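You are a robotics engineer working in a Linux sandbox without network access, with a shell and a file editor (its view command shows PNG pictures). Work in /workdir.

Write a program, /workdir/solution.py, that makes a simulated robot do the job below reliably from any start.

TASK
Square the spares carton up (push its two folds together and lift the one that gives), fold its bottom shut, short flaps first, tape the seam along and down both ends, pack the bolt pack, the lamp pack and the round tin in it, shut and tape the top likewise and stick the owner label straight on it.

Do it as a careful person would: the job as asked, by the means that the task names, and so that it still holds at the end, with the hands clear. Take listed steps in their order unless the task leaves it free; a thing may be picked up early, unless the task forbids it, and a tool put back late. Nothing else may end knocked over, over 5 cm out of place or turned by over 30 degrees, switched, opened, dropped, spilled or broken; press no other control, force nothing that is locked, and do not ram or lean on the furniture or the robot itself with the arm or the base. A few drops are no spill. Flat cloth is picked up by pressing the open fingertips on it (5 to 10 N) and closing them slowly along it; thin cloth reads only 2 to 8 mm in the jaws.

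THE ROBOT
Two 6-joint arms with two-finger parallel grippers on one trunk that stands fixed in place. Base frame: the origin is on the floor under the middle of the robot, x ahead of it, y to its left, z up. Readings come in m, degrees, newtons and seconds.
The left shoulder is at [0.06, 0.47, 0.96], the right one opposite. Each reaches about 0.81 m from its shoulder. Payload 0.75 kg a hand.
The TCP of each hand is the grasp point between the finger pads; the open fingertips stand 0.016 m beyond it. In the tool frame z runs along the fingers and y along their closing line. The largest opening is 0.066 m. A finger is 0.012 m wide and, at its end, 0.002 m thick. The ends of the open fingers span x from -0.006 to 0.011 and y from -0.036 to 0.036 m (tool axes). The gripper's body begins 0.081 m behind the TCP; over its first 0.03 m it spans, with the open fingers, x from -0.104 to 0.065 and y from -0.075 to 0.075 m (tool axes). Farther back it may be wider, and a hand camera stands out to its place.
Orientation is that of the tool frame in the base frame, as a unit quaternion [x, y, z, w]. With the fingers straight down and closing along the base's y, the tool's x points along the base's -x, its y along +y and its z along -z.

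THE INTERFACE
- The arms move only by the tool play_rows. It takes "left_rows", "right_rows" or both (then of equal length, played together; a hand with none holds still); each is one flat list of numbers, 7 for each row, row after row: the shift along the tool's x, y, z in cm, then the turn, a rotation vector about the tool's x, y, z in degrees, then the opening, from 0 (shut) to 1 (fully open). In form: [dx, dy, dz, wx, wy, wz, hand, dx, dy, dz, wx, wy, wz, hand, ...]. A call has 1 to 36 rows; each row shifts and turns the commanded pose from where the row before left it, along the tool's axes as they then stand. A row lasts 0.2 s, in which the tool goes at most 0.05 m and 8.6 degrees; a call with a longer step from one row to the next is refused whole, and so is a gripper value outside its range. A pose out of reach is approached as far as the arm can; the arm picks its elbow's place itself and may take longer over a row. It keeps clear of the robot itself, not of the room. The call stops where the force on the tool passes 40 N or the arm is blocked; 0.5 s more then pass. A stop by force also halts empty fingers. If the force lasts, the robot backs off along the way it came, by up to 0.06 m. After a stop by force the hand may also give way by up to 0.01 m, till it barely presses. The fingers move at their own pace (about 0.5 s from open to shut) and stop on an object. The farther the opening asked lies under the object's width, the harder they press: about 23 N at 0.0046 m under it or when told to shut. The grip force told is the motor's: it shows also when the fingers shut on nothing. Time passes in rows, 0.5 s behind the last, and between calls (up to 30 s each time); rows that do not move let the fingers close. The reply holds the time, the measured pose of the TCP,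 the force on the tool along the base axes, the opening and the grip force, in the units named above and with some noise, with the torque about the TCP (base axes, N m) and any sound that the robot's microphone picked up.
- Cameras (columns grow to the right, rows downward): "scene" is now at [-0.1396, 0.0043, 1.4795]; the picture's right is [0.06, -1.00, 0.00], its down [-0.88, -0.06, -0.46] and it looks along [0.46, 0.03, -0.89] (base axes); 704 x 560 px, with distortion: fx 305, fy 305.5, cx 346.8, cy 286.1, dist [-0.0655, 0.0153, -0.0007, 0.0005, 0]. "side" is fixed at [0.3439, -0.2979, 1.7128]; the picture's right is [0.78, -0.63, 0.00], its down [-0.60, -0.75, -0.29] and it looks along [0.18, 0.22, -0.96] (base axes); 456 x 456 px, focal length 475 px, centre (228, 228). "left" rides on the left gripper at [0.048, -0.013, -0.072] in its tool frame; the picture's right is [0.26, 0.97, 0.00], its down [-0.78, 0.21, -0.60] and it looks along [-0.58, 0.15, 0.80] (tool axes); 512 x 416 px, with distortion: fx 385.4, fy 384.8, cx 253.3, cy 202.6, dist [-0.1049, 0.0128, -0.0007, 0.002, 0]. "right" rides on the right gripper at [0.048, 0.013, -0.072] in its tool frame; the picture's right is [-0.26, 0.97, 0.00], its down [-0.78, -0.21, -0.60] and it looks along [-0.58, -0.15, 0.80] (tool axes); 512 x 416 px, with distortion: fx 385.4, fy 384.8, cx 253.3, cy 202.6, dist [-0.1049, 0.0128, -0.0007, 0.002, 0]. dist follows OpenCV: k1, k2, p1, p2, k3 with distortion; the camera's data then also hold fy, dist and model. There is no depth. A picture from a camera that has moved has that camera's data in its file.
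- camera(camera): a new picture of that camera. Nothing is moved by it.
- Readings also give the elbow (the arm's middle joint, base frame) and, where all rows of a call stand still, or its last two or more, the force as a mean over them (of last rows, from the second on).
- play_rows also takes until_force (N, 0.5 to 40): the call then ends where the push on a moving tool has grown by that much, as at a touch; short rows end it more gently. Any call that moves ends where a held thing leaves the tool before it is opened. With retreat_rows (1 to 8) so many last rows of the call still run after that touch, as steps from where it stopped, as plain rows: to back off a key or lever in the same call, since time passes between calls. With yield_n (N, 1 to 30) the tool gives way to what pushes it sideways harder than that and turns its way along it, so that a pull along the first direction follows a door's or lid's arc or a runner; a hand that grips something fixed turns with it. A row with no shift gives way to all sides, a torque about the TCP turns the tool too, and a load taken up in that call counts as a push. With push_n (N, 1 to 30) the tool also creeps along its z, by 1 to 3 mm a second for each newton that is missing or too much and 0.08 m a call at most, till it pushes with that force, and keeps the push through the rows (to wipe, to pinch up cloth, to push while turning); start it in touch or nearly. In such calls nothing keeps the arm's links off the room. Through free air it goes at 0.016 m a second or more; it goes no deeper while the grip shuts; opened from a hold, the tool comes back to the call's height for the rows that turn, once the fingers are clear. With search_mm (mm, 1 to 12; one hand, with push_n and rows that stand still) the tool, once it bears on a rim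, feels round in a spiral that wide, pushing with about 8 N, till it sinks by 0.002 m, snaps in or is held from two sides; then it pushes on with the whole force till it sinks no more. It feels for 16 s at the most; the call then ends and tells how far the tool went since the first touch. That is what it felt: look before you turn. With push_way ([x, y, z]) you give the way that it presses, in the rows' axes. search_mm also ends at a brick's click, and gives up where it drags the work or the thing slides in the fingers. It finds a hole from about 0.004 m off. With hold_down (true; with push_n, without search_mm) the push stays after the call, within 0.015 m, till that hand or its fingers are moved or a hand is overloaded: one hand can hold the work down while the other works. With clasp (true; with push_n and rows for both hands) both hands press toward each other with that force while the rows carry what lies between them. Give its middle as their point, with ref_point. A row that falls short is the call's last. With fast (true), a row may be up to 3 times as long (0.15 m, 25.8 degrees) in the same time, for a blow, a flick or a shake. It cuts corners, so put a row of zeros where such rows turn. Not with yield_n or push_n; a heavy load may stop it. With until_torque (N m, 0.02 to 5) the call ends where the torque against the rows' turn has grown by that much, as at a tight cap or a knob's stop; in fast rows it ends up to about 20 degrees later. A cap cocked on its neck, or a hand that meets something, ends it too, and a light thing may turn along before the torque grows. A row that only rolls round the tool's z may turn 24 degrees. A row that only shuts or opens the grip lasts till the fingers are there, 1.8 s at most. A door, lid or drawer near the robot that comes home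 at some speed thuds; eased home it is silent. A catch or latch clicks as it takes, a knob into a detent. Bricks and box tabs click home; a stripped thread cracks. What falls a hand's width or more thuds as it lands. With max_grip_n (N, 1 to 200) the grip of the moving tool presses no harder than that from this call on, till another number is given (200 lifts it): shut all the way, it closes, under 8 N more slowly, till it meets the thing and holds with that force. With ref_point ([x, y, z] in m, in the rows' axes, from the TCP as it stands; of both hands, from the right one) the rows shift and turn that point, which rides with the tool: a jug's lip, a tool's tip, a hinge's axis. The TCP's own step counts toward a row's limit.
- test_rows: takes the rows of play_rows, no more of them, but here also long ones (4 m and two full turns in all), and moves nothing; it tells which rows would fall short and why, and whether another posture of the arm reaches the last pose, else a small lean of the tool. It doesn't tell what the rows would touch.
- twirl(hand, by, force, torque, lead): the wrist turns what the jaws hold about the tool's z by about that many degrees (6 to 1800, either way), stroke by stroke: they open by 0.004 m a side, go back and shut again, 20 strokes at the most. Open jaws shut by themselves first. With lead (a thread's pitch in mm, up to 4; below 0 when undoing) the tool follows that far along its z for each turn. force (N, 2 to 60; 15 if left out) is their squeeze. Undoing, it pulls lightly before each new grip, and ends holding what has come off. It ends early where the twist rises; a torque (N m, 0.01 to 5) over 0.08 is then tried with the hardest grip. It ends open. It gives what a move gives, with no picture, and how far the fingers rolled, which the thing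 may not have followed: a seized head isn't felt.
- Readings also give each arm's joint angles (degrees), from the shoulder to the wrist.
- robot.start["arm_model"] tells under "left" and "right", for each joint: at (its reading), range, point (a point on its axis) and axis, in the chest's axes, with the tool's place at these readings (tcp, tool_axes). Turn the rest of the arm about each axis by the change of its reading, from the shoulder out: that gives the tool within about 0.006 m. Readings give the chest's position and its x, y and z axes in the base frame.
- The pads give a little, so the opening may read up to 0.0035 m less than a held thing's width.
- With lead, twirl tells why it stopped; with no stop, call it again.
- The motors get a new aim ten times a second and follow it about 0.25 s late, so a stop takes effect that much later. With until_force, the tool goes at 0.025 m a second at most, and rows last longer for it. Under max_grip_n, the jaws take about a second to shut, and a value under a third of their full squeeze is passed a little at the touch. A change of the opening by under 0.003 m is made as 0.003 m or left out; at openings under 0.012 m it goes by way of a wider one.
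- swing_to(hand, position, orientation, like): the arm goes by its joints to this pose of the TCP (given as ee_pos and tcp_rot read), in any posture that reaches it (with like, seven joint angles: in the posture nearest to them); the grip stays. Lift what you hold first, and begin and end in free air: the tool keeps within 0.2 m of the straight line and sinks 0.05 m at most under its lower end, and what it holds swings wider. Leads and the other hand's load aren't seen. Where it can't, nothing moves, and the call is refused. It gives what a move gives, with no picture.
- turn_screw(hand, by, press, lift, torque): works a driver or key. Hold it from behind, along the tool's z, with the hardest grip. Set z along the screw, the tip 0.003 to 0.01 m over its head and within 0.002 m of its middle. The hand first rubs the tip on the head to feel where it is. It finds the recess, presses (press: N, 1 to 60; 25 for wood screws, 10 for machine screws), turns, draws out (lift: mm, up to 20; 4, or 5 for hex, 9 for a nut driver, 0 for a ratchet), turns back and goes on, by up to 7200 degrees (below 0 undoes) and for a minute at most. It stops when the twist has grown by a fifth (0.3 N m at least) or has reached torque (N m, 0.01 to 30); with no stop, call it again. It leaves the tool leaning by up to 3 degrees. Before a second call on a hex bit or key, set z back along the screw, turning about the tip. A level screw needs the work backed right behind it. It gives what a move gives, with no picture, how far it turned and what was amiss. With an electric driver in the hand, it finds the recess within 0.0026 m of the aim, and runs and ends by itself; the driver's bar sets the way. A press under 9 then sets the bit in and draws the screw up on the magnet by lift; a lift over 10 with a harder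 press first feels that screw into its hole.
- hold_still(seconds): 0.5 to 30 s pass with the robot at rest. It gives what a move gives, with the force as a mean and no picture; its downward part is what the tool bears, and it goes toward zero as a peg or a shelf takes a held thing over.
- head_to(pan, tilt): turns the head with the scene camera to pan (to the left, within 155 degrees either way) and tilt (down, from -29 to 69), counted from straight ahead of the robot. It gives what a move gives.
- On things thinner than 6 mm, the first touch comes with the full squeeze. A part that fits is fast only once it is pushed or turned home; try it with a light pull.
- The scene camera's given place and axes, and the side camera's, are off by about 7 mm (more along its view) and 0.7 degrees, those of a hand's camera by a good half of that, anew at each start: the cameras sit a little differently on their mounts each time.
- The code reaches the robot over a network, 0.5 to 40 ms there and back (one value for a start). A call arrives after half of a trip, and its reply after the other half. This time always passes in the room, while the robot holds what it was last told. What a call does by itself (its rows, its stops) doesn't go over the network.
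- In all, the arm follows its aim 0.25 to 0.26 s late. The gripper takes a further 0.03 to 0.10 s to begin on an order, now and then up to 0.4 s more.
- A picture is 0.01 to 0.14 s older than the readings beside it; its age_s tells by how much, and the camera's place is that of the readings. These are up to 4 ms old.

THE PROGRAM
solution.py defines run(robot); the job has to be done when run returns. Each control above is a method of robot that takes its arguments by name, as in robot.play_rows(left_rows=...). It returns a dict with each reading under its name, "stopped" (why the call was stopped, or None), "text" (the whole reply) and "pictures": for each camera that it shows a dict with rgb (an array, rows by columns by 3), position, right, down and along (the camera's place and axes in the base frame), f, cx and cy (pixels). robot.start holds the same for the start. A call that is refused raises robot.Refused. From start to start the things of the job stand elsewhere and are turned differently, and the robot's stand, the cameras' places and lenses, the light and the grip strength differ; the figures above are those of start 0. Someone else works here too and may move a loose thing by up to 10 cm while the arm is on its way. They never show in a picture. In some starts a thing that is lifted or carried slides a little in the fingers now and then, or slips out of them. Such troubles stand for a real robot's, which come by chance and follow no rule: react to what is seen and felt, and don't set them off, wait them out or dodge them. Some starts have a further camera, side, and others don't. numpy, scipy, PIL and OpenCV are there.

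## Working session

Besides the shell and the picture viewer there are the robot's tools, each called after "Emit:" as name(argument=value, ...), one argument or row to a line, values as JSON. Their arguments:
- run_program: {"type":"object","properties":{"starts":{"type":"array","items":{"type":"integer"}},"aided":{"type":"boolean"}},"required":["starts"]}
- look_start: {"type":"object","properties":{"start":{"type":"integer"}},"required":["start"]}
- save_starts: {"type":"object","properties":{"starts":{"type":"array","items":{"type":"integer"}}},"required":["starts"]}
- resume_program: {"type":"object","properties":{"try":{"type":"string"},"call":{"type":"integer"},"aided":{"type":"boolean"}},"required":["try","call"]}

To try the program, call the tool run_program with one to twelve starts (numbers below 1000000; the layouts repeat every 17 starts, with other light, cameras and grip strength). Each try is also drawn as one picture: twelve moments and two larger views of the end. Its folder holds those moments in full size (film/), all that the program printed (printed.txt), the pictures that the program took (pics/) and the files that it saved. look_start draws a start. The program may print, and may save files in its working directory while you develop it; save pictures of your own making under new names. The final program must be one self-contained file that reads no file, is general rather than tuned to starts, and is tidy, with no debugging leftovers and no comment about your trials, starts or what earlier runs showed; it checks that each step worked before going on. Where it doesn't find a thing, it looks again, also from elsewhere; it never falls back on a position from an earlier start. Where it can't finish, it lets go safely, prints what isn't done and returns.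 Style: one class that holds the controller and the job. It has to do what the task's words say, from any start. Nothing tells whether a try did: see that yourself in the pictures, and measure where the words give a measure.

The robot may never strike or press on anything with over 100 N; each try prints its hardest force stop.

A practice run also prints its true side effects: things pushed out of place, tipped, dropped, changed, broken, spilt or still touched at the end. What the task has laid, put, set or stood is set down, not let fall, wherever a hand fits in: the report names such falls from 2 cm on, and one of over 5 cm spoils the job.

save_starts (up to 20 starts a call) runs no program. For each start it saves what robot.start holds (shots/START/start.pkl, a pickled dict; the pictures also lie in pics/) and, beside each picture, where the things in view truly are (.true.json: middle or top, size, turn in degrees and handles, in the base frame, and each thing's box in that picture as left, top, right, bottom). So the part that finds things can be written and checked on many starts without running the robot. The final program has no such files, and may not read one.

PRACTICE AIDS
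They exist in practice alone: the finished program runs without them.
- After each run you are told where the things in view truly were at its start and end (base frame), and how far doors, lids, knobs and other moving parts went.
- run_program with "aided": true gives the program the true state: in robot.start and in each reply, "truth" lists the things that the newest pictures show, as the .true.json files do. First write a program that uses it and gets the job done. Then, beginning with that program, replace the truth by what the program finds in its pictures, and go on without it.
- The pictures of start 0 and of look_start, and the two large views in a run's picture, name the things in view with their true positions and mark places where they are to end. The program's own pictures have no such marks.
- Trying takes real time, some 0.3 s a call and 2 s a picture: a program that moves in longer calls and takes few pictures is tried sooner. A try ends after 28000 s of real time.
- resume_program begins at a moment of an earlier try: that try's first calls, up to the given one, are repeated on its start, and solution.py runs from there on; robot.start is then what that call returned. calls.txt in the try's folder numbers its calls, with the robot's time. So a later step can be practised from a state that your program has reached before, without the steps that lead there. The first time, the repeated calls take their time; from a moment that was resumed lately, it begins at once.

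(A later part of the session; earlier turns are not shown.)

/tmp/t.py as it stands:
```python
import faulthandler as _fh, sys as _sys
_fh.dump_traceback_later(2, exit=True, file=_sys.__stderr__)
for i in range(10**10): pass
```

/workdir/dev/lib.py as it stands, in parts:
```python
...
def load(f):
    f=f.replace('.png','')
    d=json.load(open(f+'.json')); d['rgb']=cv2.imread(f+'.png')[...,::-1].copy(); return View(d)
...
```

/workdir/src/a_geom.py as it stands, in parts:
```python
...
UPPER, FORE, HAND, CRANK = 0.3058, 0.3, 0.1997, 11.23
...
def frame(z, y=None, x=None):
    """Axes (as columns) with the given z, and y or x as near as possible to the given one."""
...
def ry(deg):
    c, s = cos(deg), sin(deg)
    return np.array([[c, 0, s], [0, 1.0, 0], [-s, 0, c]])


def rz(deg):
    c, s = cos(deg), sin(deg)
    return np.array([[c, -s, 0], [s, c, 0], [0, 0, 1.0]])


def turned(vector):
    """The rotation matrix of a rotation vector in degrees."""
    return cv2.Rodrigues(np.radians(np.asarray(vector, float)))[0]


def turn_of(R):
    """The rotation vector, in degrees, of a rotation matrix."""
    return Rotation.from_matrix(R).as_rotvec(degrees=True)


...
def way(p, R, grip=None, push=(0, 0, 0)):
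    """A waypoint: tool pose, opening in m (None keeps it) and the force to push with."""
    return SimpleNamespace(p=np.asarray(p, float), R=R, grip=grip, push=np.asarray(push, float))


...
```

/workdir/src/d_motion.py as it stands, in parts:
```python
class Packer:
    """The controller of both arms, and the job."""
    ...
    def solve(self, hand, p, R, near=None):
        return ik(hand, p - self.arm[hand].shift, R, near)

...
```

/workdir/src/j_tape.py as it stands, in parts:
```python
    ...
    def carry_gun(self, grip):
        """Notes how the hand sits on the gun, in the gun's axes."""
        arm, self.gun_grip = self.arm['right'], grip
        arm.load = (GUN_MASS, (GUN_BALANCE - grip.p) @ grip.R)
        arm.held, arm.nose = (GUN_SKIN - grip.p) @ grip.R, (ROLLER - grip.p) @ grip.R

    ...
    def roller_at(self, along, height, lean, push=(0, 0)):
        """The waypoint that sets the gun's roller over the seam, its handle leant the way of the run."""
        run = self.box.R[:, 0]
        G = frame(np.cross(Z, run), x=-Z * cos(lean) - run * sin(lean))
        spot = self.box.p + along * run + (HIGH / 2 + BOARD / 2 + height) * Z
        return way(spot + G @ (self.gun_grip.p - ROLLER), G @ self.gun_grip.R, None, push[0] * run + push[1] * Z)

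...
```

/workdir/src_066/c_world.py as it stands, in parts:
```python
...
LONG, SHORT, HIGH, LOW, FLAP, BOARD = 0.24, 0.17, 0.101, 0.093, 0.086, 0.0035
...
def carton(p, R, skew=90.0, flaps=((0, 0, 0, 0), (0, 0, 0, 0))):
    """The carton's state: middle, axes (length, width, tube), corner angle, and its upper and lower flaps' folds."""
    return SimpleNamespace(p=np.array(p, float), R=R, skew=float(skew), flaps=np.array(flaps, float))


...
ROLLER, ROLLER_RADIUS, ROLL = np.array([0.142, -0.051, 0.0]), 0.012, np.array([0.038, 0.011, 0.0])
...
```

```bash
cd /workdir && sed -n 75,160p src/a_geom.py; python3 dev/t.py 070_start37 | sed -n '/#164/,/Traceback/p' | cut -c1-150; cat src/i_fold.py | sed -n 1,200p
```

```text
    return cv2.Rodrigues(np.radians(np.asarray(vector, float)))[0]


def turn_of(R):
    """The rotation vector, in degrees, of a rotation matrix."""
    return Rotation.from_matrix(R).as_rotvec(degrees=True)


def heading(v):
    return float(np.degrees(np.arctan2(v[1], v[0])))


def wrap(deg, period=360.0):
    return (deg + period / 2) % period - period / 2


def chain(hand, q):
    """The TCP, the tool's axes, and a point and an axis of each joint."""
    s = SIDE[hand]
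    R1 = rz(s * q[0])
    elbow = SHOULDER[hand] + UPPER * (R1 @ ry(q[1] + CRANK))[:, 2]
    R3 = R1 @ ry(q[1] + q[2])
    wrist = elbow + FORE * R3[:, 2]
    R5 = R3 @ rz(s * q[3]) @ ry(q[4])
    R = R5 @ rz(s * q[5])
    points = np.array([SHOULDER[hand], SHOULDER[hand], elbow, wrist, wrist, wrist])
    axes = np.array([s * Z, R1[:, 1], R1[:, 1], s * R3[:, 2], R5[:, 1], s * R[:, 2]])
    return wrist + HAND * R[:, 2], R, points, axes


def fk(hand, q):
    return chain(hand, q)[:2]


def ik(hand, p, R, near=None):
    """Joint angles for a tool pose, or None: the wrist bent down, or as near as can be to `near`."""
    s = SIDE[hand]
    w = np.asarray(p) - HAND * R[:, 2] - SHOULDER[hand]
    c = (w @ w - UPPER ** 2 - FORE ** 2) / (2 * UPPER * FORE)
    if abs(c) > 1:
        return None
    e = np.arccos(c)
    lean = np.arctan2(np.hypot(w[0], w[1]), w[2]) - np.arctan2(FORE * np.sin(e), UPPER + FORE * np.cos(e))
    q1, q2, q3 = heading(w), np.degrees(lean) - CRANK, np.degrees(e) + CRANK
    M = (rz(q1) @ ry(q2 + q3)).T @ R
    q = np.array([s * q1, q2, q3, s * heading(M[:, 2]), np.degrees(np.arccos(np.clip(M[2, 2], -1, 1))),
                  s * heading([-M[2, 0], M[2, 1]])])
    return q if near is None else min(q, flipped(q), key=lambda a: np.abs(a - near).sum())


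def flipped(q):
    """The other posture of the wrist that gives the same tool pose."""
    return np.array([*q[:3], wrap(q[3] + 180), -q[4], wrap(q[5] + 180)])


def margin(q):
    """How far, in degrees, a posture is from the nearest joint limit."""
    return -99.0 if q is None else float(min((q - LIMITS[:, 0]).min(), (LIMITS[:, 1] - q).min()))


def way(p, R, grip=None, push=(0, 0, 0)):
    """A waypoint: tool pose, opening in m (None keeps it) and the force to push with."""
    return SimpleNamespace(p=np.asarray(p, float), R=R, grip=grip, push=np.asarray(push, float))


def tip_way(p, R, grip=None, push=(0, 0, 0)):
    """A waypoint given by the place of the fingertips."""
    return way(np.asarray(p, float) - TIP * R[:, 2], R, grip, push)


def moved(w, by, grip=None):
    return way(w.p + by, w.R, w.grip if grip is None else grip)



def alike(a, b):
    """Whether two poses are the same but for the errors of seeing."""
    return np.linalg.norm(a.p - b.p) < 0.012 and np.linalg.norm(turn_of(a.R @ b.R.T)) < 7

#164 in hand R[574 -94 1145]e[-1 3 -2]F[-12 -5 -6]w22
roller [-162 -15 35] grip [-57 -20 -14] [-1.1 -0.1] lean 12
#165 [-0.151 -0.058 10. ] R[574 -90 1056]e[1 -1 2]F[2 0 0]w22
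roller [-154 8 -55] grip [-58 -19 -15] [-0.6 -0.4] lean 10
#167 [-0.136 -0.002 12. ] R[547 -77 1110]e[-6 3 0]F[-10 -5 -5]w22
roller [-136 -1 -1] grip [-58 -20 -15] [1.3 2.9] lean 13
#168 heard: rip
#168 [-0.104 0.012 -12. ] R[600 -100 1105]e[-1 1 -5]F[2 0 7]w22
roller [-96 1 11] grip [-58 -19 -15] [0.8 -1.6] lean -14
#169 heard: rip rip
#169 [-0.035 0.012 -12. ] R[538 -77 1101]e[1 -3 -9]F[11 4 2]w23
roller [-25 5 10] grip [-57 -19 -15] [1.3 -4.1] lean -16
#171 heard: rip rip rip rip
#171 [0.116 0.012 15. ] L[439 32 921]e[3 2 -2]F[-2 3 22]w0 R[313 18 1114]e[1 -2 -9]F[5 6 -2]w23
roller [128 8 6] grip [-55 -20 -13] [0.8 -4.0] lean 10
#172 [0.143 -0.009 55. ] R[171 80 1046]e[0 0 4]F[0 1 0]w23
roller [154 -3 -13] grip [-57 -21 -12] [1.3 -4.4] lean 50
#173 [0.136 -0.01 55. ] R[191 75 1043]e[14 -2 1]F[-2 10 -8]w23
roller [134 0 -17] grip [-57 -21 -12] [0.9 -6.4] lean 50
#174 [0.136 -0.007 55. ] R[191 74 1046]e[13 -3 2]F[-2 4 -10]w23
roller [134 2 -13] grip [-57 -21 -12] [0.5 -6.7] lean 50
#175 [0.136 -0.012 55. ] R[193 73 1043]e[16 -4 3]F[-3 3 0]w24
roller [135 2 -20] grip [-57 -21 -12] [0.6 -8.4] lean 49
#176 [0.136 -0.006 55. ] R[196 73 1049]e[19 -4 3]F[-3 1 -11]w24
roller [135 2 -17] grip [-58 -22 -12] [0.3 -10.2] lean 47
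#177 [0.136 -0.053 52. ] R[204 69 1007]e[20 -5 1]F[-1 3 0]w24
roller [133 2 -64] grip [-58 -21 -12] [0.8 -9.7] lean 45
#178 [0.136 -0.057 45. ] R[220 60 1020]e[17 -6 3]F[0 10 -7]w24
roller [139 3 -65] grip [-57 -21 -13] [0.6 -10.1] lean 37
#179 [0.136 -0.057 40. ] R[230 56 1031]e[14 -5 3]F[0 9 -8]w24
roller [142 2 -62] grip [-57 -21 -13] [0.5 -9.6] lean 33
#180 [0.138 -0.057 35. ] R[240 50 1040]e[12 -6 4]F[-1 10 -7]w24
roller [147 2 -59] grip [-57 -20 -12] [0.7 -9.8] lean 28
#181 [0.14 -0.057 30. ] R[251 45 1047]e[9 -5 4]F[-1 7 -6]w24
roller [153 1 -57] grip [-57 -20 -13] [1.1 -10.2] lean 23
#182 heard: snap
#182 [0.186 0.04 20. ] R[233 52 1154]e[2 -2 5]F[-1 1 -9]w24
roller [213 0 44] grip [-56 -21 -13] [1.0 -9.5] lean 11
#185 swung L[440 62 971]e[4 2 -3]F[4 -2 -3]w0 R[369 8 1223]e[2 -2 3]F[-5 -8 -4]w24 | C[429 -33 856] h157 r-0 t0 s92
roller [47 -37 115] grip [-57 -22 -13] [1.4 -9.7] lean 17
carton C[431 -30 856] h157 r0 t0 s91 q 0.91
#191 seen R[522 -389 821]e[0 3 2]F[5 1 -3]w50
tape the seam [0.56 0.56 0.57 0.61]
tape the near end [0.02 0.06 0.19 0.64]
tape the far end [0.03 0.03 0.05 0.06]
gun [ 585.3 -385.2 -8.4] q 0.95 c 0.89
#198 astride L[399 -19 925]e[-2 -1 -2]F[-5 2 26]w55 | C[428 -38 856] h157 r-0 t0 s92 ft4
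gun by right: [ 581.5 -382.1 -7.4] q 0.94 c 0.95
gun by right: [ 583.8 -381.9 -7.3] q 0.98 c 0.99
#205 gripped R[524 -389 744]e[-3 3 -1]F[-2 0 4]w22
carton C[429 -34 856] h158 r0 t0 s92 q 0.71
#209 swung R[666 -367 1176]e[-1 2 1]F[-10 -1 -5]w22
roller [-374 193 63] grip [-64 -24 -8] [12.9 0.6] lean 13
gun in hand [-63.3 -17. -6.6 14.5] q 0.62
#211 in hand R[571 -86 1149]e[-1 3 2]F[-12 -5 -6]w22
roller [-163 -46 39] grip [-60 -20 -10] [-0.2 -0.0] lean 12
#212 [-0.151 -0.058 10. ] R[567 -87 1057]e[-1 -3 -2]F[2 1 0]w22
roller [-154 9 -57] grip [-60 -20 -10] [-0.5 -0.4] lean 10
#214 [-0.136 -0.002 12. ] R[544 -69 1116]e[-4 7 2]F[-10 -5 -6]w22
roller [-133 -6 2] grip [-62 -20 -11] [1.1 1.7] lean 12
#215 heard: rip
#215 [-0.104 0.012 -12. ] R[598 -96 1111]e[1 0 -4]F[2 1 6]w22
roller [-104 -1 11] grip [-61 -20 -11] [1.3 -0.8] lean -13
#216 heard: rip rip
#216 [-0.035 0.012 -12. ] R[535 -71 1107]e[1 -1 -7]F[10 4 3]w22
roller [-31 3 11] grip [-60 -20 -10] [0.3 -2.9] lean -15
#218 heard: rip rip rip rip
#218 [0.116 0.012 15. ] L[435 36 921]e[2 -1 -2]F[-2 3 24]w0 R[305 24 1120]e[0 0 -7]F[4 8 -5]w22
roller [124 6 9] grip [-59 -21 -9] [0.3 -2.3] lean 12
from right [ 63. 2. 104. -16. -1. 0.]
[0.2226 0.0576 1.1084] [ 80. 5. 105. -109. 22. 79.]
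[0.1618 0.0826 1.0564] [ 91. 14. 106. -115. 40. 72.]
[0.1618 0.0826 1.0454] [ 91. 15. 107. -117. 41. 75.]
Traceback (most recent call last):

    def pinch(self, box, hold, fold=0.0):
        """The waypoint of a hand that pinches an upper flap, given as (flap, place along it, slant, side)."""
        k, along, slant, side = hold
        return moved(self.flap_grip(box, k, fold, slant, side, 0.0, 0.033), along * wall(box, k).along)

    def leading(self, places, stages):
        """The waypoints that pinch two flaps, given as (flap, place along it, slants, sides), and lead the carton."""
        box, holds, ways = self.box, {}, {}
        path = [box, *(carton(stage.p + 0.007 * Z, stage.R, stage.skew) for stage in (box, *stages)), stages[-1]]
        for hand, (k, along, slants, sides) in places.items():
            options = []
            for side, slant, bend in itertools.product(sides, slants, (0, 10)):
                held = [self.pinch(stage, (k, along, slant, side), -bend) for stage in path]
                held = [self.eased(hand, moved(held[0], 0.055 * Z, JAW)), moved(held[0], 0, JAW), *held[1:]]
                cost = 1e-4 * (abs(slant) + 3 * bend)
                options.append((cost, held, (held, (k, along, slant, side))))
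            ways[hand], holds[hand] = self.choose(hand, options, [])
        return ways, holds

    def lead_by_flaps(self, places, stages):
        """Leads the carton through stages by two opposite flaps, and returns how they are held."""
        for _ in range(3):
            ways, holds = self.approach_carton(lambda: self.leading(places, stages))
            self.settle(*HANDS, within=0.003)
            self.move(speed=0.08, **{hand: w[1] for hand, w in ways.items()})
            self.jaws(left=0.0, right=0.0)
            self.note('pinched')
            if min(map(self.width, HANDS)) > 0.0015:
                self.move(speed=0.08, **{hand: w[2:] for hand, w in ways.items()})
                self.box = carton(stages[-1].p, stages[-1].R, stages[-1].skew, self.box.flaps)
                return holds
            self.let_go(*HANDS)
            self.travel(left=None, right=None)
            self.find_carton(skews=[self.box.skew + more for more in (-10, 0, 10)])
        raise RuntimeError("the carton's flaps cannot be taken")

    def let_go(self, *hands):
        """Opens the jaws and draws them off a flap."""
        self.jaws(**{hand: 0.04 for hand in hands})
        self.move(**{hand: self.eased(hand, self.shifted(hand, 0.055 * unit(Z - self.aim(hand)[1][:, 2])))
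                     for hand in hands})

    def true_up(self):
        """Bends the corners past square, so that they stay square."""
        places = {hand: (k, 0.0, range(-24, 25, 8), (1, -1)) for hand, k in zip(HANDS, (0, 2))}
        past = 28.0
        for _ in range(3):
            self.lead_by_flaps(places, [carton([self.depth - 0.01, -0.015, self.box.p[2]], rz(90), skew)
                                        for skew in (90, past, 90)])
            self.let_go(*HANDS)
            self.find_carton(skews=(80, 90, 100))
            if abs(self.box.skew - 90) < 8:
                return
            past = max(15.0, past - (self.box.skew - 90)) if self.box.skew > 90 else 140.0
        raise RuntimeError('the carton does not stay square')

    def turn_carton(self, x, y, yaw):
        return self.lead_by_flaps({'left': (3, 0.082, (-45, -30, -15), (1, -1)), 'right': (1, 0.075, (0,), (-1,))},
                                  [carton([x, y, self.box.p[2]], rz(yaw))])

    # ------------------------------------------------------ folding the flaps

    def flap_push(self, k, fold, R, grip, radius, aside=0.0, force=0.0):
        """The waypoint at which the fingers bear on the outside of upper flap k, a tip so far from its crease."""
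        w = flap(self.box, k, fold)
        radius -= abs(R[:, 1] @ w.reach) * grip / 2
        points = (finger_skin(grip) - TIP * Z) @ R.T
        over = points[(0.02 < points @ w.reach + radius) & (points @ w.reach + radius < FLAP)]
        spot = w.hinge + w.reach * radius + w.along * aside + w.face * (BOARD / 2 - (over @ w.face).min())
        return tip_way(spot, R, grip, -force * w.face)

    def folding_short(self):
        """The waypoints that fold both short flaps past level, each hand pushing against the other."""
        ways = {}
        for hand, k in (('left', 0), ('right', 2)):
            out, arc = wall(self.box, k).out, []
            for fold in (-15, 0, 15, 30, 50, 70, 90, 110, 126):
                lean = np.interp(fold, (0, 90, 130), (32, 15, 6))
                R = frame(-Z * cos(lean) - out * sin(lean), x=-out)
                arc.append(self.flap_push(k, fold, R, 0.056, 0.056, force=2.0 * (fold > 0)))
            ways[hand] = [self.eased(hand, moved(arc[0], 0.05 * Z))] + arc
        return [ways]

    def fold_short_flaps(self):
        """Folds both short flaps; a hand that lands on a long flap's edge backs off and tries beside it."""
        arcs, aside = self.approach_carton(self.folding_short)[0], dict.fromkeys(HANDS, -0.004)
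        self.settle(*HANDS, within=0.003)
        for _ in range(4):
            ways = {hand: [way(w.p + aside[hand] * X, w.R, w.grip, w.push) for w in arc] for hand, arc in arcs.items()}
            self.move(speed=0.06, **{hand: w[1:] for hand, w in ways.items()})
            self.note('folded')
            stuck = [hand for hand in HANDS if self.miss(hand)[2] > 0.012]
            for hand in stuck:
                aside[hand] -= 0.007 * np.sign(self.miss(hand)[0])
            self.move(speed=0.1, **{hand: [moved(back, 0) for back in w[-2:0 if stuck else 3:-1]]
                                    for hand, w in ways.items()})
            if not stuck:
                self.box.flaps[0, [0, 2]] = 62
                return
        raise RuntimeError('a short flap does not go down')

    def astride(self, hold, lean, grip, inside, height, push=(0, 0, 0)):
        """The waypoint of a hand astride an upper flap, by the place of the outer fingertip from the crease."""
        k, along, slant, side = hold
        w = flap(self.box, k, lean)
        R = frame(w.along * sin(slant) - w.reach * cos(slant), y=side * w.face)
        spot = w.hinge + along * w.along - inside * w.out + height * Z - w.face * grip / 2
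        low = min((R @ [x, 0, 0] for x in (-0.002, 0.009)), key=lambda corner: corner[2])
        return tip_way(spot - low, R, grip, push)

    def outer_push(self, hold, fold, lean, grip, force, radius=0.06):
        """The waypoint at which the outer finger of a hand astride a flap pushes it in."""
        return self.astride(hold, lean, grip, radius * sin(fold) - 0.002 * cos(fold),
                            radius * cos(fold) + 0.002 * sin(fold), -force * flap(self.box, hold[0], fold).face)

    def crease_left_flap(self):
        """Squeezes the left short flap against its wall, so that it springs back no higher than level."""
        options = []
        for side, slant, along in itertools.product((1, -1), (8, 12, 16), (0.008, 0.016, 0.024)):
            hold = (0, -side * along, -side * slant, side)
            ways = [self.astride(hold, lean, JAW, -0.02, height)
                    for lean, height in ((-12, 0.1), (-5, 0.03), (0, 0.0), (0, -0.028))]
            options.append((1e-4 * slant, ways, (ways, hold)))
        ways, hold = self.choose('left', options, panels(self.box)[5:8:2], 0.01)
        self.travel(right=None, left=ways)
        self.settle('left', within=0.003)
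        self.move(speed=0.07, left=ways[1:] + [self.astride(hold, 0, grip, -0.002 - 4 * grip ** 2, -0.028)
                                               for grip in np.linspace(0.06, 0.0, 9)])
        self.jaws(left=0.0)
        self.note('squeezed')
        self.move(speed=0.08, left=[self.astride(hold, 0, grip, -0.006, -0.028) for grip in (0.02, 0.035, 0.05)]
                  + [moved(w, 0, 0.05) for w in ways[2::-1]])
        self.box.flaps[0, 0] = 90

    def fold_over_edge(self, hand, k, along):
        """Folds a long flap with the inner finger of the open hand; the outer one ends on the wall, as a stop."""
        def arc(R, start=0, force=8):
            ways = [self.flap_push(k, fold, R, JAW, 0.054 - start / 6000, along, (force - fold / 45) * (fold > start))
                    for fold in (start - 12, *range(start, 91, 15))]
            return [moved(ways[0], 0.045 * Z), *ways, way(ways[-1].p, R, push=-8 * Z)]

        w, options = flap(self.box, k, -34), []
        for side, slant in itertools.product((1, -1), range(-36, 37, 9)):
            ways = arc(frame(w.along * sin(slant) - w.reach * cos(slant), y=side * w.face))
            options.append((1e-4 * abs(slant), ways, ways))
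        first = ways = self.choose(hand, options, self.other_arm(hand) + self.around('carton'))
        self.travel(**{hand: ways})
        for _ in range(3):
            self.settle(hand, within=0.003)
            stuck = self.move(speed=0.06, **{hand: ways[1:]}) or self.miss(hand)[2] > 0.008
            self.note('folded')
            if not stuck and self.miss(hand) @ w.out < 0.03:
                self.box.flaps[0, k] = 90
                return first[:-1]
            ways = arc(first[0].R, 30, 6) if stuck else arc(first[0].R, 0, 11)
            self.move(speed=0.06, **{hand: [way(self.pose(hand)[0] + 0.02 * (w.out + Z), first[0].R), ways[0]]})
        raise RuntimeError('a long flap does not go down')

    def fold_long_flaps(self, left, right):
        """With both long flaps pinched: folds them over the short ones, and leaves a left finger on each."""
        self.let_go('left')
        self.jaws(right=0.026)
        self.move(speed=0.05, right=[self.astride(right, 0, 0.026, -0.004, height) for height in (0.05, -0.01)])
        self.box.flaps[0, 2] = 90
        self.note('held')
        first = self.fold_over_edge('left', 3, -0.06)
        self.move(right=self.eased('right', self.astride(right, 0, 0.026, -0.012, 0.11)))
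        second = self.fold_over_edge('right', 1, 0.06)
        self.move(speed=0.08, left=[moved(w, 0) for w in first[-2:3:-1]])
        self.box.flaps[0, 3] = 45
        self.hold_flaps((30, 45, 60, 75, 90))
        self.move(right=moved(second[3], 0.015 * Z))

    def hold_flaps(self, folds):
        """Pushes the left long flap down through these folds, until a left finger bears on each long flap."""
        ways = [self.outer_push((3, 0.03, -42, 1), fold, 0, 0.055, max(0, fold - 45) / 7.5, 0.06) for fold in folds]
        self.travel(left=[moved(ways[0], 0.03 * Z)] + ways)
        self.move(speed=0.06, left=ways + [way(ways[-1].p, ways[-1].R, push=-15 * Z)])
        self.box.flaps[0] = 90
        self.note('astride')
        if np.linalg.norm(self.miss('left')) > 0.016:
            raise RuntimeError('the long flaps do not lie shut')

    def shut(self):
        """Folds the upper flaps shut, the short ones first; the left hand stays on them."""
        self.fold_short_flaps()
        self.locate_carton(self.look('scene'))
        self.crease_left_flap()
        self.locate_carton(self.look('scene'))
        self.fold_long_flaps(**self.turn_carton(self.depth - 0.01, -0.05, SEAM))
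```

```bash
cd /workdir && cat dev/lib2.py | head -60; cat dev/all.sh; cat dev/x.py dev/r.py; grep -n "gun" src/c_xfind.py | head; grep -n "HAND_BLOCKS\|def finger_points" -A6 src/b_camera.py | head -40; python3 - <<'E'
import glob,json
seen={}
for f in sorted(glob.glob('/workdir/shots/*/pics/*scene*.true.json')):
    s=int(f.split('/')[3]); 
    if s%17 in seen: continue
    T=json.load(open(f)); T=T if isinstance(T,list) else T.get('things',T)
    for t in T:
        if 'gun' in t['name']: seen[s%17]=(t['centre'],t['yaw'])
for k in sorted(seen): print(k,seen[k])
E
```

```text
import json,glob,os,sys,pickle,time
for f in sorted(glob.glob('/workdir/src/[a-c]*.py')): exec(compile(open(f).read(),f,'exec'))
np.set_printoptions(precision=4, suppress=True, linewidth=200)
def save(f,a): cv2.imwrite(f,a[...,::-1] if a.ndim==3 else a)
exec(open('/workdir/dev/truth.py').read())
EDGES12=[(i,j) for i in range(8) for j in range(i) if bin(i^j).count('1')==1]
def draw(v,bodies,col=(255,0,0),im=None,s=2,gain=1.3):
    if im is None: im=cv2.resize(np.clip(v.rgb*gain,0,255).astype(np.uint8),None,fx=s,fy=s,interpolation=cv2.INTER_CUBIC)
    for b in bodies:
        c=corners_of(b)
        for i,j in EDGES12:
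            P=np.linspace(c[i],c[j],12); P=P[(P-v.p)@v.R[:,2]>.02]
            if len(P)>1: cv2.polylines(im,[(((project(v,P)+.5)*s-.5)*8).round().astype(np.int32)],False,col,1,cv2.LINE_AA,3)
    return im
def tile(ims,cols,f=1.0,out='/workdir/v/a.png'):
    H,W=max(i.shape[0] for i in ims),max(i.shape[1] for i in ims)
    A=np.zeros((-(-len(ims)//cols)*H,cols*W,3),np.uint8)
    for k,i in enumerate(ims): A[k//cols*H:k//cols*H+i.shape[0],k%cols*W:k%cols*W+i.shape[1]]=i if i.ndim==3 else i[...,None]
    save(out,cv2.resize(A,None,fx=f,fy=f,interpolation=cv2.INTER_AREA))
def views(r): return pickle.load(open(glob.glob(f'/workdir/runs/{r}*/views.pkl')[0],'rb'))
def state(r,n=9999):
    S=pickle.load(open(glob.glob(f'/workdir/runs/{r}*/states.pkl')[0],'rb')); return pickle.loads(S[max(k for k in S if k<=n)])
def shot(s):
    P = pickle.load(open(f'/workdir/shots/{s}/start.pkl','rb'))['pictures']; T={}
    for f in glob.glob(f'/workdir/shots/{s}/pics/*.true.json'):
        for t in json.load(open(f))['things']: T[t['name'].replace('spares carton','').strip()]=t
    return {k:view_of(p) for k,p in P.items()}, T
#!/bin/bash
cd /workdir; ./mk dev/wf.py; rm -f /tmp/f[0-9]*.txt
for s in "$@"; do echo $s; done | timeout 1500 xargs -P 2 -I{} sh -c 'OMP_NUM_THREADS=1 python3 dev/fake.py q {} > /tmp/f{}.txt 2>&1'
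for s in "$@"; do echo "$s: $(grep -E "Stopped|^[A-Za-z]*Error|least|robot time" /tmp/f$s.txt | sed 's/.*Stopped/Stopped/' | tr '\n' ' ' | cut -c1-420)"; done
def main(b):
    b.gun_swivel = 0.0
    for a in b.arm.values(): a.back = None
    b.let_go = lambda *a: None
    mv = b.move; cnt = []
    b.jaws, jaws = lambda *a, **k: None, b.jaws
    def move(*a, **k):
        cnt.append(1)
        if len(cnt) > 1: b.move, b.jaws = mv, jaws; return mv(*a, **k)
    b.move = move
    b.fold_long_flaps(None, (1, .075, 0, -1))
    b.tape()
QUIET = True
RESUME = ('067_start17', 93)
29:    'gun': kind(0.029, {'orange': 1.0, 'red': 1.0}, [ROLL + drum(0.0535, -0.028, 0.025), HANDLE], range(-90, 91, 10),
50:def finger_points(opening):
51-    """The corners of both fingers in the tool frame."""
52-    one = np.array([[x, y, z] for z, xs, ys in ((TIP, (-0.002, 0.009), (0, 0.002)),
53-                                               (-0.036, (-0.023, 0.026), (0.003, 0.025)),
54-                                               (-0.055, (-0.028, 0.030), (0.004, 0.027)),
55-                                               (-0.078, (-0.021, 0.021), (0.006, 0.027)))
56-                    for x in xs for y in ys]) + [0, opening / 2, 0]
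--
64:HAND_BLOCKS = (block((-0.024, 0.024), (-0.075, 0.075), (-0.102, -0.078)),
65-               block((0.024, 0.066), (-0.022, 0.022), (-0.097, -0.074)),
66-               block((-0.106, -0.035), (-0.025, 0.025), (-0.150, -0.098)),
67-               block((-0.035, 0.028), (-0.035, 0.035), (-0.215, -0.100)))
68-
69-
70-def peak(a, b, c):
6 ([0.488, -0.413, 0.749], 3.0)
11 ([0.514, -0.401, 0.749], 8.0)
```

```bash
cd /workdir && cat > dev/off.py <<'E'
import glob,pickle,time,traceback
exec(''.join(open(f).read() for f in sorted(glob.glob('/workdir/src/[a-y]*.py'))))
np.set_printoptions(precision=3, suppress=True, linewidth=200)
def off(r,n):
    S=pickle.load(open(glob.glob(f'/workdir/runs/{r}*/states.pkl')[0],'rb'))
    b=Packer.__new__(Packer); b.__dict__.update(pickle.loads(S[max(k for k in S if k<=n)]))
    b.note=lambda t,c=(): print(t) if c is None else None
    return b
E
cat > /tmp/a.py <<'E'
exec(open('/workdir/dev/off.py').read())
b=off('070_start37',122)
r=ROLLER_RADIUS; far=-LONG/2-BOARD-r; near=-far
def stops(L): return [(far-.025,.04,12),(far-.015,-.058,10),(far,-.002,12),(far+.032,r,-12),(-.035,r,-12),(near-.042,r,6),(near-.02,r,15),(near,r,35),(near+.007,.002,L),(near,-.053,L),(near,-.057,35),(near+.05,.04,20)]
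for tilt in (0,10,20,30,40,50,60):
  b.carry_gun(way(np.array([-.056,-.017,-.002]), ry(-tilt)@frame(-Z,-Y)))
  for hd,x,y in ((155,.44,-.05),(155,.41,-.05)):
    out=[]
    for z in (.856,.772):
      b.box=carton([x,y,z],rz(hd),90,[[90]*4,[0]*4])
      W=[b.roller_at(*s) for s in stops(55)]
      q=b.solve('right',W[0].p,W[0].R); Q=[]
      if q is None: out.append('none'); continue
      for a,c in zip(W,W[1:]):
        for t in np.linspace(0,1,8)[1:]:
          q2=b.solve('right',a.p+t*(c.p-a.p),a.R@turned(t*turn_of(a.R.T@c.R)),q)
          if q2 is None: Q.append(np.full(6,np.nan)); continue
          q=q2; Q.append(q)
      Q=np.array(Q)
      wr=min((w.p-HAND*w.R[:,2])[0] for w in W)
      out.append(f'{np.nanmin(Q,0).round().astype(int).tolist()}..{np.nanmax(Q,0).round().astype(int).tolist()} |q4|min {np.nanmin(abs(Q[:,4])):.0f} nan{np.isnan(Q[:,0]).sum()} wx{wr:.2f}'.replace(',',''))
    print(tilt,x,' ; '.join(out))
E
timeout 300 python3 /tmp/a.py; grep -h "red tape gun middle" -r runs/*/printed.txt 2>/dev/null | head -2; grep -h "gun by scene" runs/0[67]*/printed.txt | sort -u | awk '{print}' | cut -c1-50 | sort -k4 -n | awk 'NR%6==0' | head -20
```

```text
0 0.44 [20 2 77 -178 23 -177]..[84 30 119 177 50 180] |q4|min 23 nan0 wx0.10 ; [20 10 83 -179 38 -178]..[84 39 121 178 62 179] |q4|min 38 nan0 wx0.10
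0 0.41 [21 0 86 -178 26 -178]..[89 25 121 178 52 179] |q4|min 26 nan0 wx0.07 ; [21 9 91 -178 40 -178]..[89 35 123 179 64 179] |q4|min 40 nan0 wx0.07
10 0.44 [20 1 70 -173 10 -179]..[88 29 116 173 47 172] |q4|min 10 nan0 wx0.07 ; [20 7 79 -177 25 -180]..[88 34 120 177 56 176] |q4|min 25 nan0 wx0.07
10 0.41 [21 -1 80 -172 11 -173]..[93 23 117 179 48 178] |q4|min 11 nan0 wx0.04 ; [21 6 88 -177 27 -179]..[93 31 121 180 58 176] |q4|min 27 nan0 wx0.04
20 0.44 [20 1 61 -115 6 -102]..[91 31 111 79 52 89] |q4|min 6 nan0 wx0.05 ; [20 6 72 -5 -52 -177]..[91 34 116 164 47 -8] |q4|min 10 nan0 wx0.05
20 0.41 [21 -2 72 -111 6 -107]..[95 25 112 84 49 87] |q4|min 6 nan0 wx0.02 ; [21 4 82 -3 -55 -176]..[95 31 117 166 45 -8] |q4|min 10 nan0 wx0.02
30 0.44 [20 3 47 -95 22 -77]..[93 35 104 54 61 62] |q4|min 22 nan0 wx0.04 ; [20 7 63 -107 7 -99]..[93 36 110 72 52 87] |q4|min 7 nan0 wx0.04
30 0.41 [22 0 60 -93 22 -80]..[97 28 105 56 57 62] |q4|min 22 nan0 wx0.01 ; [22 4 74 -103 7 -105]..[97 32 111 78 55 86] |q4|min 7 nan0 wx0.01
40 0.44 [21 6 18 -80 39 -57]..[95 48 96 40 80 47] |q4|min 39 nan0 wx0.02 ; [21 8 50 -88 23 -71]..[95 40 103 46 62 63] |q4|min 23 nan0 wx0.02
40 0.41 [23 3 45 -79 38 -57]..[99 34 96 41 70 48] |q4|min 38 nan0 wx-0.01 ; [23 6 63 -86 23 -73]..[99 34 104 48 61 64] |q4|min 23 nan0 wx-0.01
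50 0.44 none ; [23 12 27 -75 39 -51]..[95 50 94 34 79 50] |q4|min 39 nan0 wx0.01
50 0.41 [25 8 16 -69 52 -43]..[99 47 86 32 90 38] |q4|min 52 nan1 wx-0.02 ; [24 9 48 -73 38 -50]..[99 38 95 35 70 51] |q4|min 38 nan0 wx-0.02
60 0.44 none ; [28 17 25 -65 56 -39]..[95 49 84 26 87 40] |q4|min 56 nan7 wx0.01
60 0.41 none ; [26 14 19 -63 51 -38]..[99 52 85 27 91 41] |q4|min 51 nan0 wx-0.02
  gun by scene: [ 563.6 -371.     9.4] q 0.92 c 0.
  gun by scene: [ 574.4 -368.8    9. ] q 0.95 c 0.
  gun by scene: [ 648.4 -392.2   -4.4] q 0.96 c 0.
```

```bash
cd /workdir && cat dev/rooms.py | head -40; sed -n 1,70p dev/fake.py | cut -c1-220; sed -n 20,45p src/c_xfind.py
```

```text
RESUME = ('011_start1', 32)
import sys, glob, json
def stage(b, s):
    T = {}
    for f in glob.glob(f'/workdir/shots/{s}/pics/*.true.json'):
        for t in json.load(open(f))['things']: T[t['name'].replace('spares carton', '').strip()] = t
    tb, th = true_box(T), true_things(T)
    b.things = {k: way(v.p, v.R) for k, v in th.items()}
    b.things.setdefault('gun', way((tb.p[0] + .09, -.38, .749), I))
    b.things['label'].R = b.things['label'].R @ rz(90); b.things['feeder'] = b.things['label']
    b.things['leaflet'] = way((tb.p[0] + .31, 0, .8535), I)
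    b.box = rested(lying(O, heading(tb.R[:, 2]), 2), [*tb.p[:2], 0, 2]); b.depth = float(np.clip(b.box.p[0] - 0.045, 0.42, 0.45))
def main(b):
    for s in range(17):
        stage(b, s)
        print(s, b.box.p, round(heading(b.box.R[:, 2])), 'label', b.things['label'].p, end=' ')
        g, f, (R, more, along), pr = b.beside_folds()
        print('     along', along, 'more', round(more), 'z', R[:, 2])
def main(b):
    b.find_carton = lambda *a, **k: None
    for s in range(17):
        stage(b, s)
        print(s, b.box.p, round(heading(b.box.R[:, 2])), 'label', b.things['label'].p)
        b.make_room()
def main(b):
    ims = []
    for s in (1, 2, 3, 7, 11, 12):
        stage(b, s)
        im = np.full((420, 660, 3), 255, np.uint8)
        P = lambda p: np.stack([330 - 600 * p[..., 1], 500 - 600 * p[..., 0]], -1).round().astype(np.int32)
        for part in b.around():
            cv2.polylines(im, [cv2.convexHull(P(corners_of(part)))], True, (0, 0, 0))
        for w in b.beside_folds()[0].values():
            pts = w[1].p + hand_skin(w[1].grip) @ w[1].R.T
            for p in pts[pts[:, 2] < .80]: cv2.circle(im, tuple(P(p).tolist()), 0, (0, 0, 255) if p[2] < .76 else (255, 0, 0))
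        cv2.putText(im, str(s), (10, 30), 0, 1, (0, 0, 0)); ims.append(im)
    cv2.imwrite('/workdir/v/a.png', np.vstack([np.hstack(ims[k:k + 2]) for k in (0, 2, 4)]))
def main(b):
    b.find_carton = lambda *a, **k: None
    for s in range(17):
import sys, os, pickle, glob
os.makedirs('/tmp/fake', exist_ok=True); os.chdir('/tmp/fake')
exec(compile(open('/workdir/solution.py').read(), 'solution.py', 'exec'))
import linecache; linecache.cache['solution.py'] = (0, None, open('/workdir/solution.py').readlines(), 'solution.py')
class Fake:
    class Refused(Exception): pass
    def __init__(s):
        S = pickle.load(open(glob.glob(f'/workdir/runs/{RESUME[0]}*/states.pkl')[0], 'rb'))
        st = pickle.loads(S[max(n for n in S if n <= RESUME[1])])
        s.pics = pickle.load(open('/workdir/shots/0/start.pkl', 'rb'))['pictures']
        s.c = {h: list(st['arm'][h].command) + [st['arm'][h].grip, st['arm'][h].q] for h in HANDS}; s.t = 0
        s.start = s.reply()
    def reply(s):
        r = dict(stopped=None, text='', pictures=s.pics, t=s.t)
        for h, c in s.c.items():
            q = ik(h, c[0], c[1], c[3])
            if q is not None: c[3] = q
            r.update({h + '_ee_pos': c[0], h + '_tcp_rot': Rotation.from_matrix(c[1]).as_quat(), h + '_gripper_width': max(c[2], 0.003), h + '_force': np.zeros(3), h + '_moment': np.zeros(3), h + '_joint angles': np.inse
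        return r
    def play_rows(s, **k):
        for h, c in s.c.items():
            rows = np.reshape(k.get(h + '_rows', []), (-1, 7))
            for r in rows:
                c[:3] = c[0] + c[1] @ r[:3] / 100, c[1] @ turned(r[3:6]), r[6] * JAW
        s.t += 0.7 + 0.2 * max(len(k.get(h + '_rows', [])) for h in HANDS) / 7
        return s.reply()
    def swing_to(s, hand, position, orientation, like):
        s.c[hand][:2] = np.array(position), Rotation.from_quat(orientation).as_matrix(); s.c[hand][3] = np.delete(like, 2)
        return s.reply()
    def camera(s, **k): return s.reply()
    head_to = hold_still = camera
if len(sys.argv) < 2 or sys.argv[1] == "q": Dev.see = lambda self, tag, *a, **k: print(self.robot.n, tag, end=', ') or {}
LEAST = []; PALM = {}
_play = Dev.play
def _p(self, paths, **o):
    keep = {h: (self.arm[h].q, self.arm[h].grip) for h in HANDS}; m = 1
    for k in range(max(map(len, paths.values()))):
        for h, path in paths.items(): self.arm[h].q, self.arm[h].grip = path[min(k, len(path) - 1)][:2]
        m = min(m, self.room('left', self.arm['left'].q, self.arm['left'].grip, self.other_arm('left')), self.room('right', self.arm['right'].q, self.arm['right'].grip, self.other_arm('right')))
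        for h in paths:
            p, R = self.placed(h, self.arm[h].q)
            for i, part in [('tab', FURNITURE[0]), ('plat', FURNITURE[1])] + [(n[:4], part) for n in self.things for part in self.around('carton', *[m for m in self.things if m != n])]:
                g = min(gap(p + PALM_SKIN @ R.T, [part]), gap(self.links(h, self.arm[h].q), [part]) - 0.04)
                if g < 0.006: PALM[self.robot.n, h[0], i] = min(PALM.get((self.robot.n, h[0], i), 99), round(float(g) * 1000))
            for name in [n for n in self.things if not (n == 'gun' and h == 'right') and not sys._getframe(2).f_code.co_name in ('grasp', 'take_label')]:
                g = gap(p + np.vstack([finger_skin(self.arm[h].grip), self.arm[h].held]) @ R.T, self.around('carton', *[n for n in self.things if n != name]))
                if g < 0.006: PALM[self.robot.n, h[0].upper(), name] = min(PALM.get((self.robot.n, h[0].upper(), name), 99), round(float(g) * 1000))
    for h in HANDS: self.arm[h].q, self.arm[h].grip = keep[h]
    if m < 0.015: LEAST.append((self.robot.n, round(float(m), 3)))
    return _play(self, paths, **o)
Dev.play = _p
FAKE = True; QUIET = False
f = Fake(); t = time.time(); run(f); print('\nrobot time', round(f.t), 'cpu', round(time.time() - t))
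print('least', LEAST, ' '.join(f'{k[0]}{k[1]}.{k[2][:4]}{v}' for k, v in PALM.items() if v < 3))
    size = GOODS[name][0]
    return kind(size[2] / 2, {colour: 1.0, 'white': 0.7}, [slab(*size)], range(-90, 90, 12), [body(O, I, size)])


HANDLE = np.vstack([block((-0.153, -0.024), (-0.028, -0.006), (-0.012, 0.012)),
                    block((-0.153, -0.024), (-0.024, -0.01), (-0.017, 0.017))])
KINDS = {
    'leaflet': kind(0.1335, {'white': 1.0}, [slab(0.002, 0.42, 0.297) @ ry(26).T], range(-40, 41, 10),
                    [body(O, ry(26), (0.01, 0.42, 0.297))]),
    'gun': kind(0.029, {'orange': 1.0, 'red': 1.0}, [ROLL + drum(0.0535, -0.028, 0.025), HANDLE], range(-90, 91, 10),
                [body((0.07, 0, 0), I, (0.17, 0.125, 0.058)), body((-0.085, -0.017, -0.006), I, (0.136, 0.024, 0.046))]),
    'label': kind(0.075, {'white': 1.0}, [slab(0.114, 0.076, 0.0004)], range(-60, 61, 10),
                  [body(-0.037 * Z, I, (0.114, 0.076, 0.076))]),
    'bolt pack': pack_kind('bolt pack', 'red'),
    'lamp pack': pack_kind('lamp pack', 'blue'),
    'round tin': kind(0.0155, {'green': 1.0, 'white': 0.8}, [drum(0.0277, -0.0155, 0.0155)], [0],
                      [body(O, rz(turn), (0.055, 0.028, 0.031)) for turn in (0, 60, 120)]),
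}
FEEDER = body((0.026, 0, -0.0375), I, (0.12, 0.12, 0.075))
BENCH = block((0.19, 0.98), (-0.62, 0.62), (TABLE,))


def ramp(value, low, high):
    return np.clip((value - low) / (high - low), 0, 1)
```

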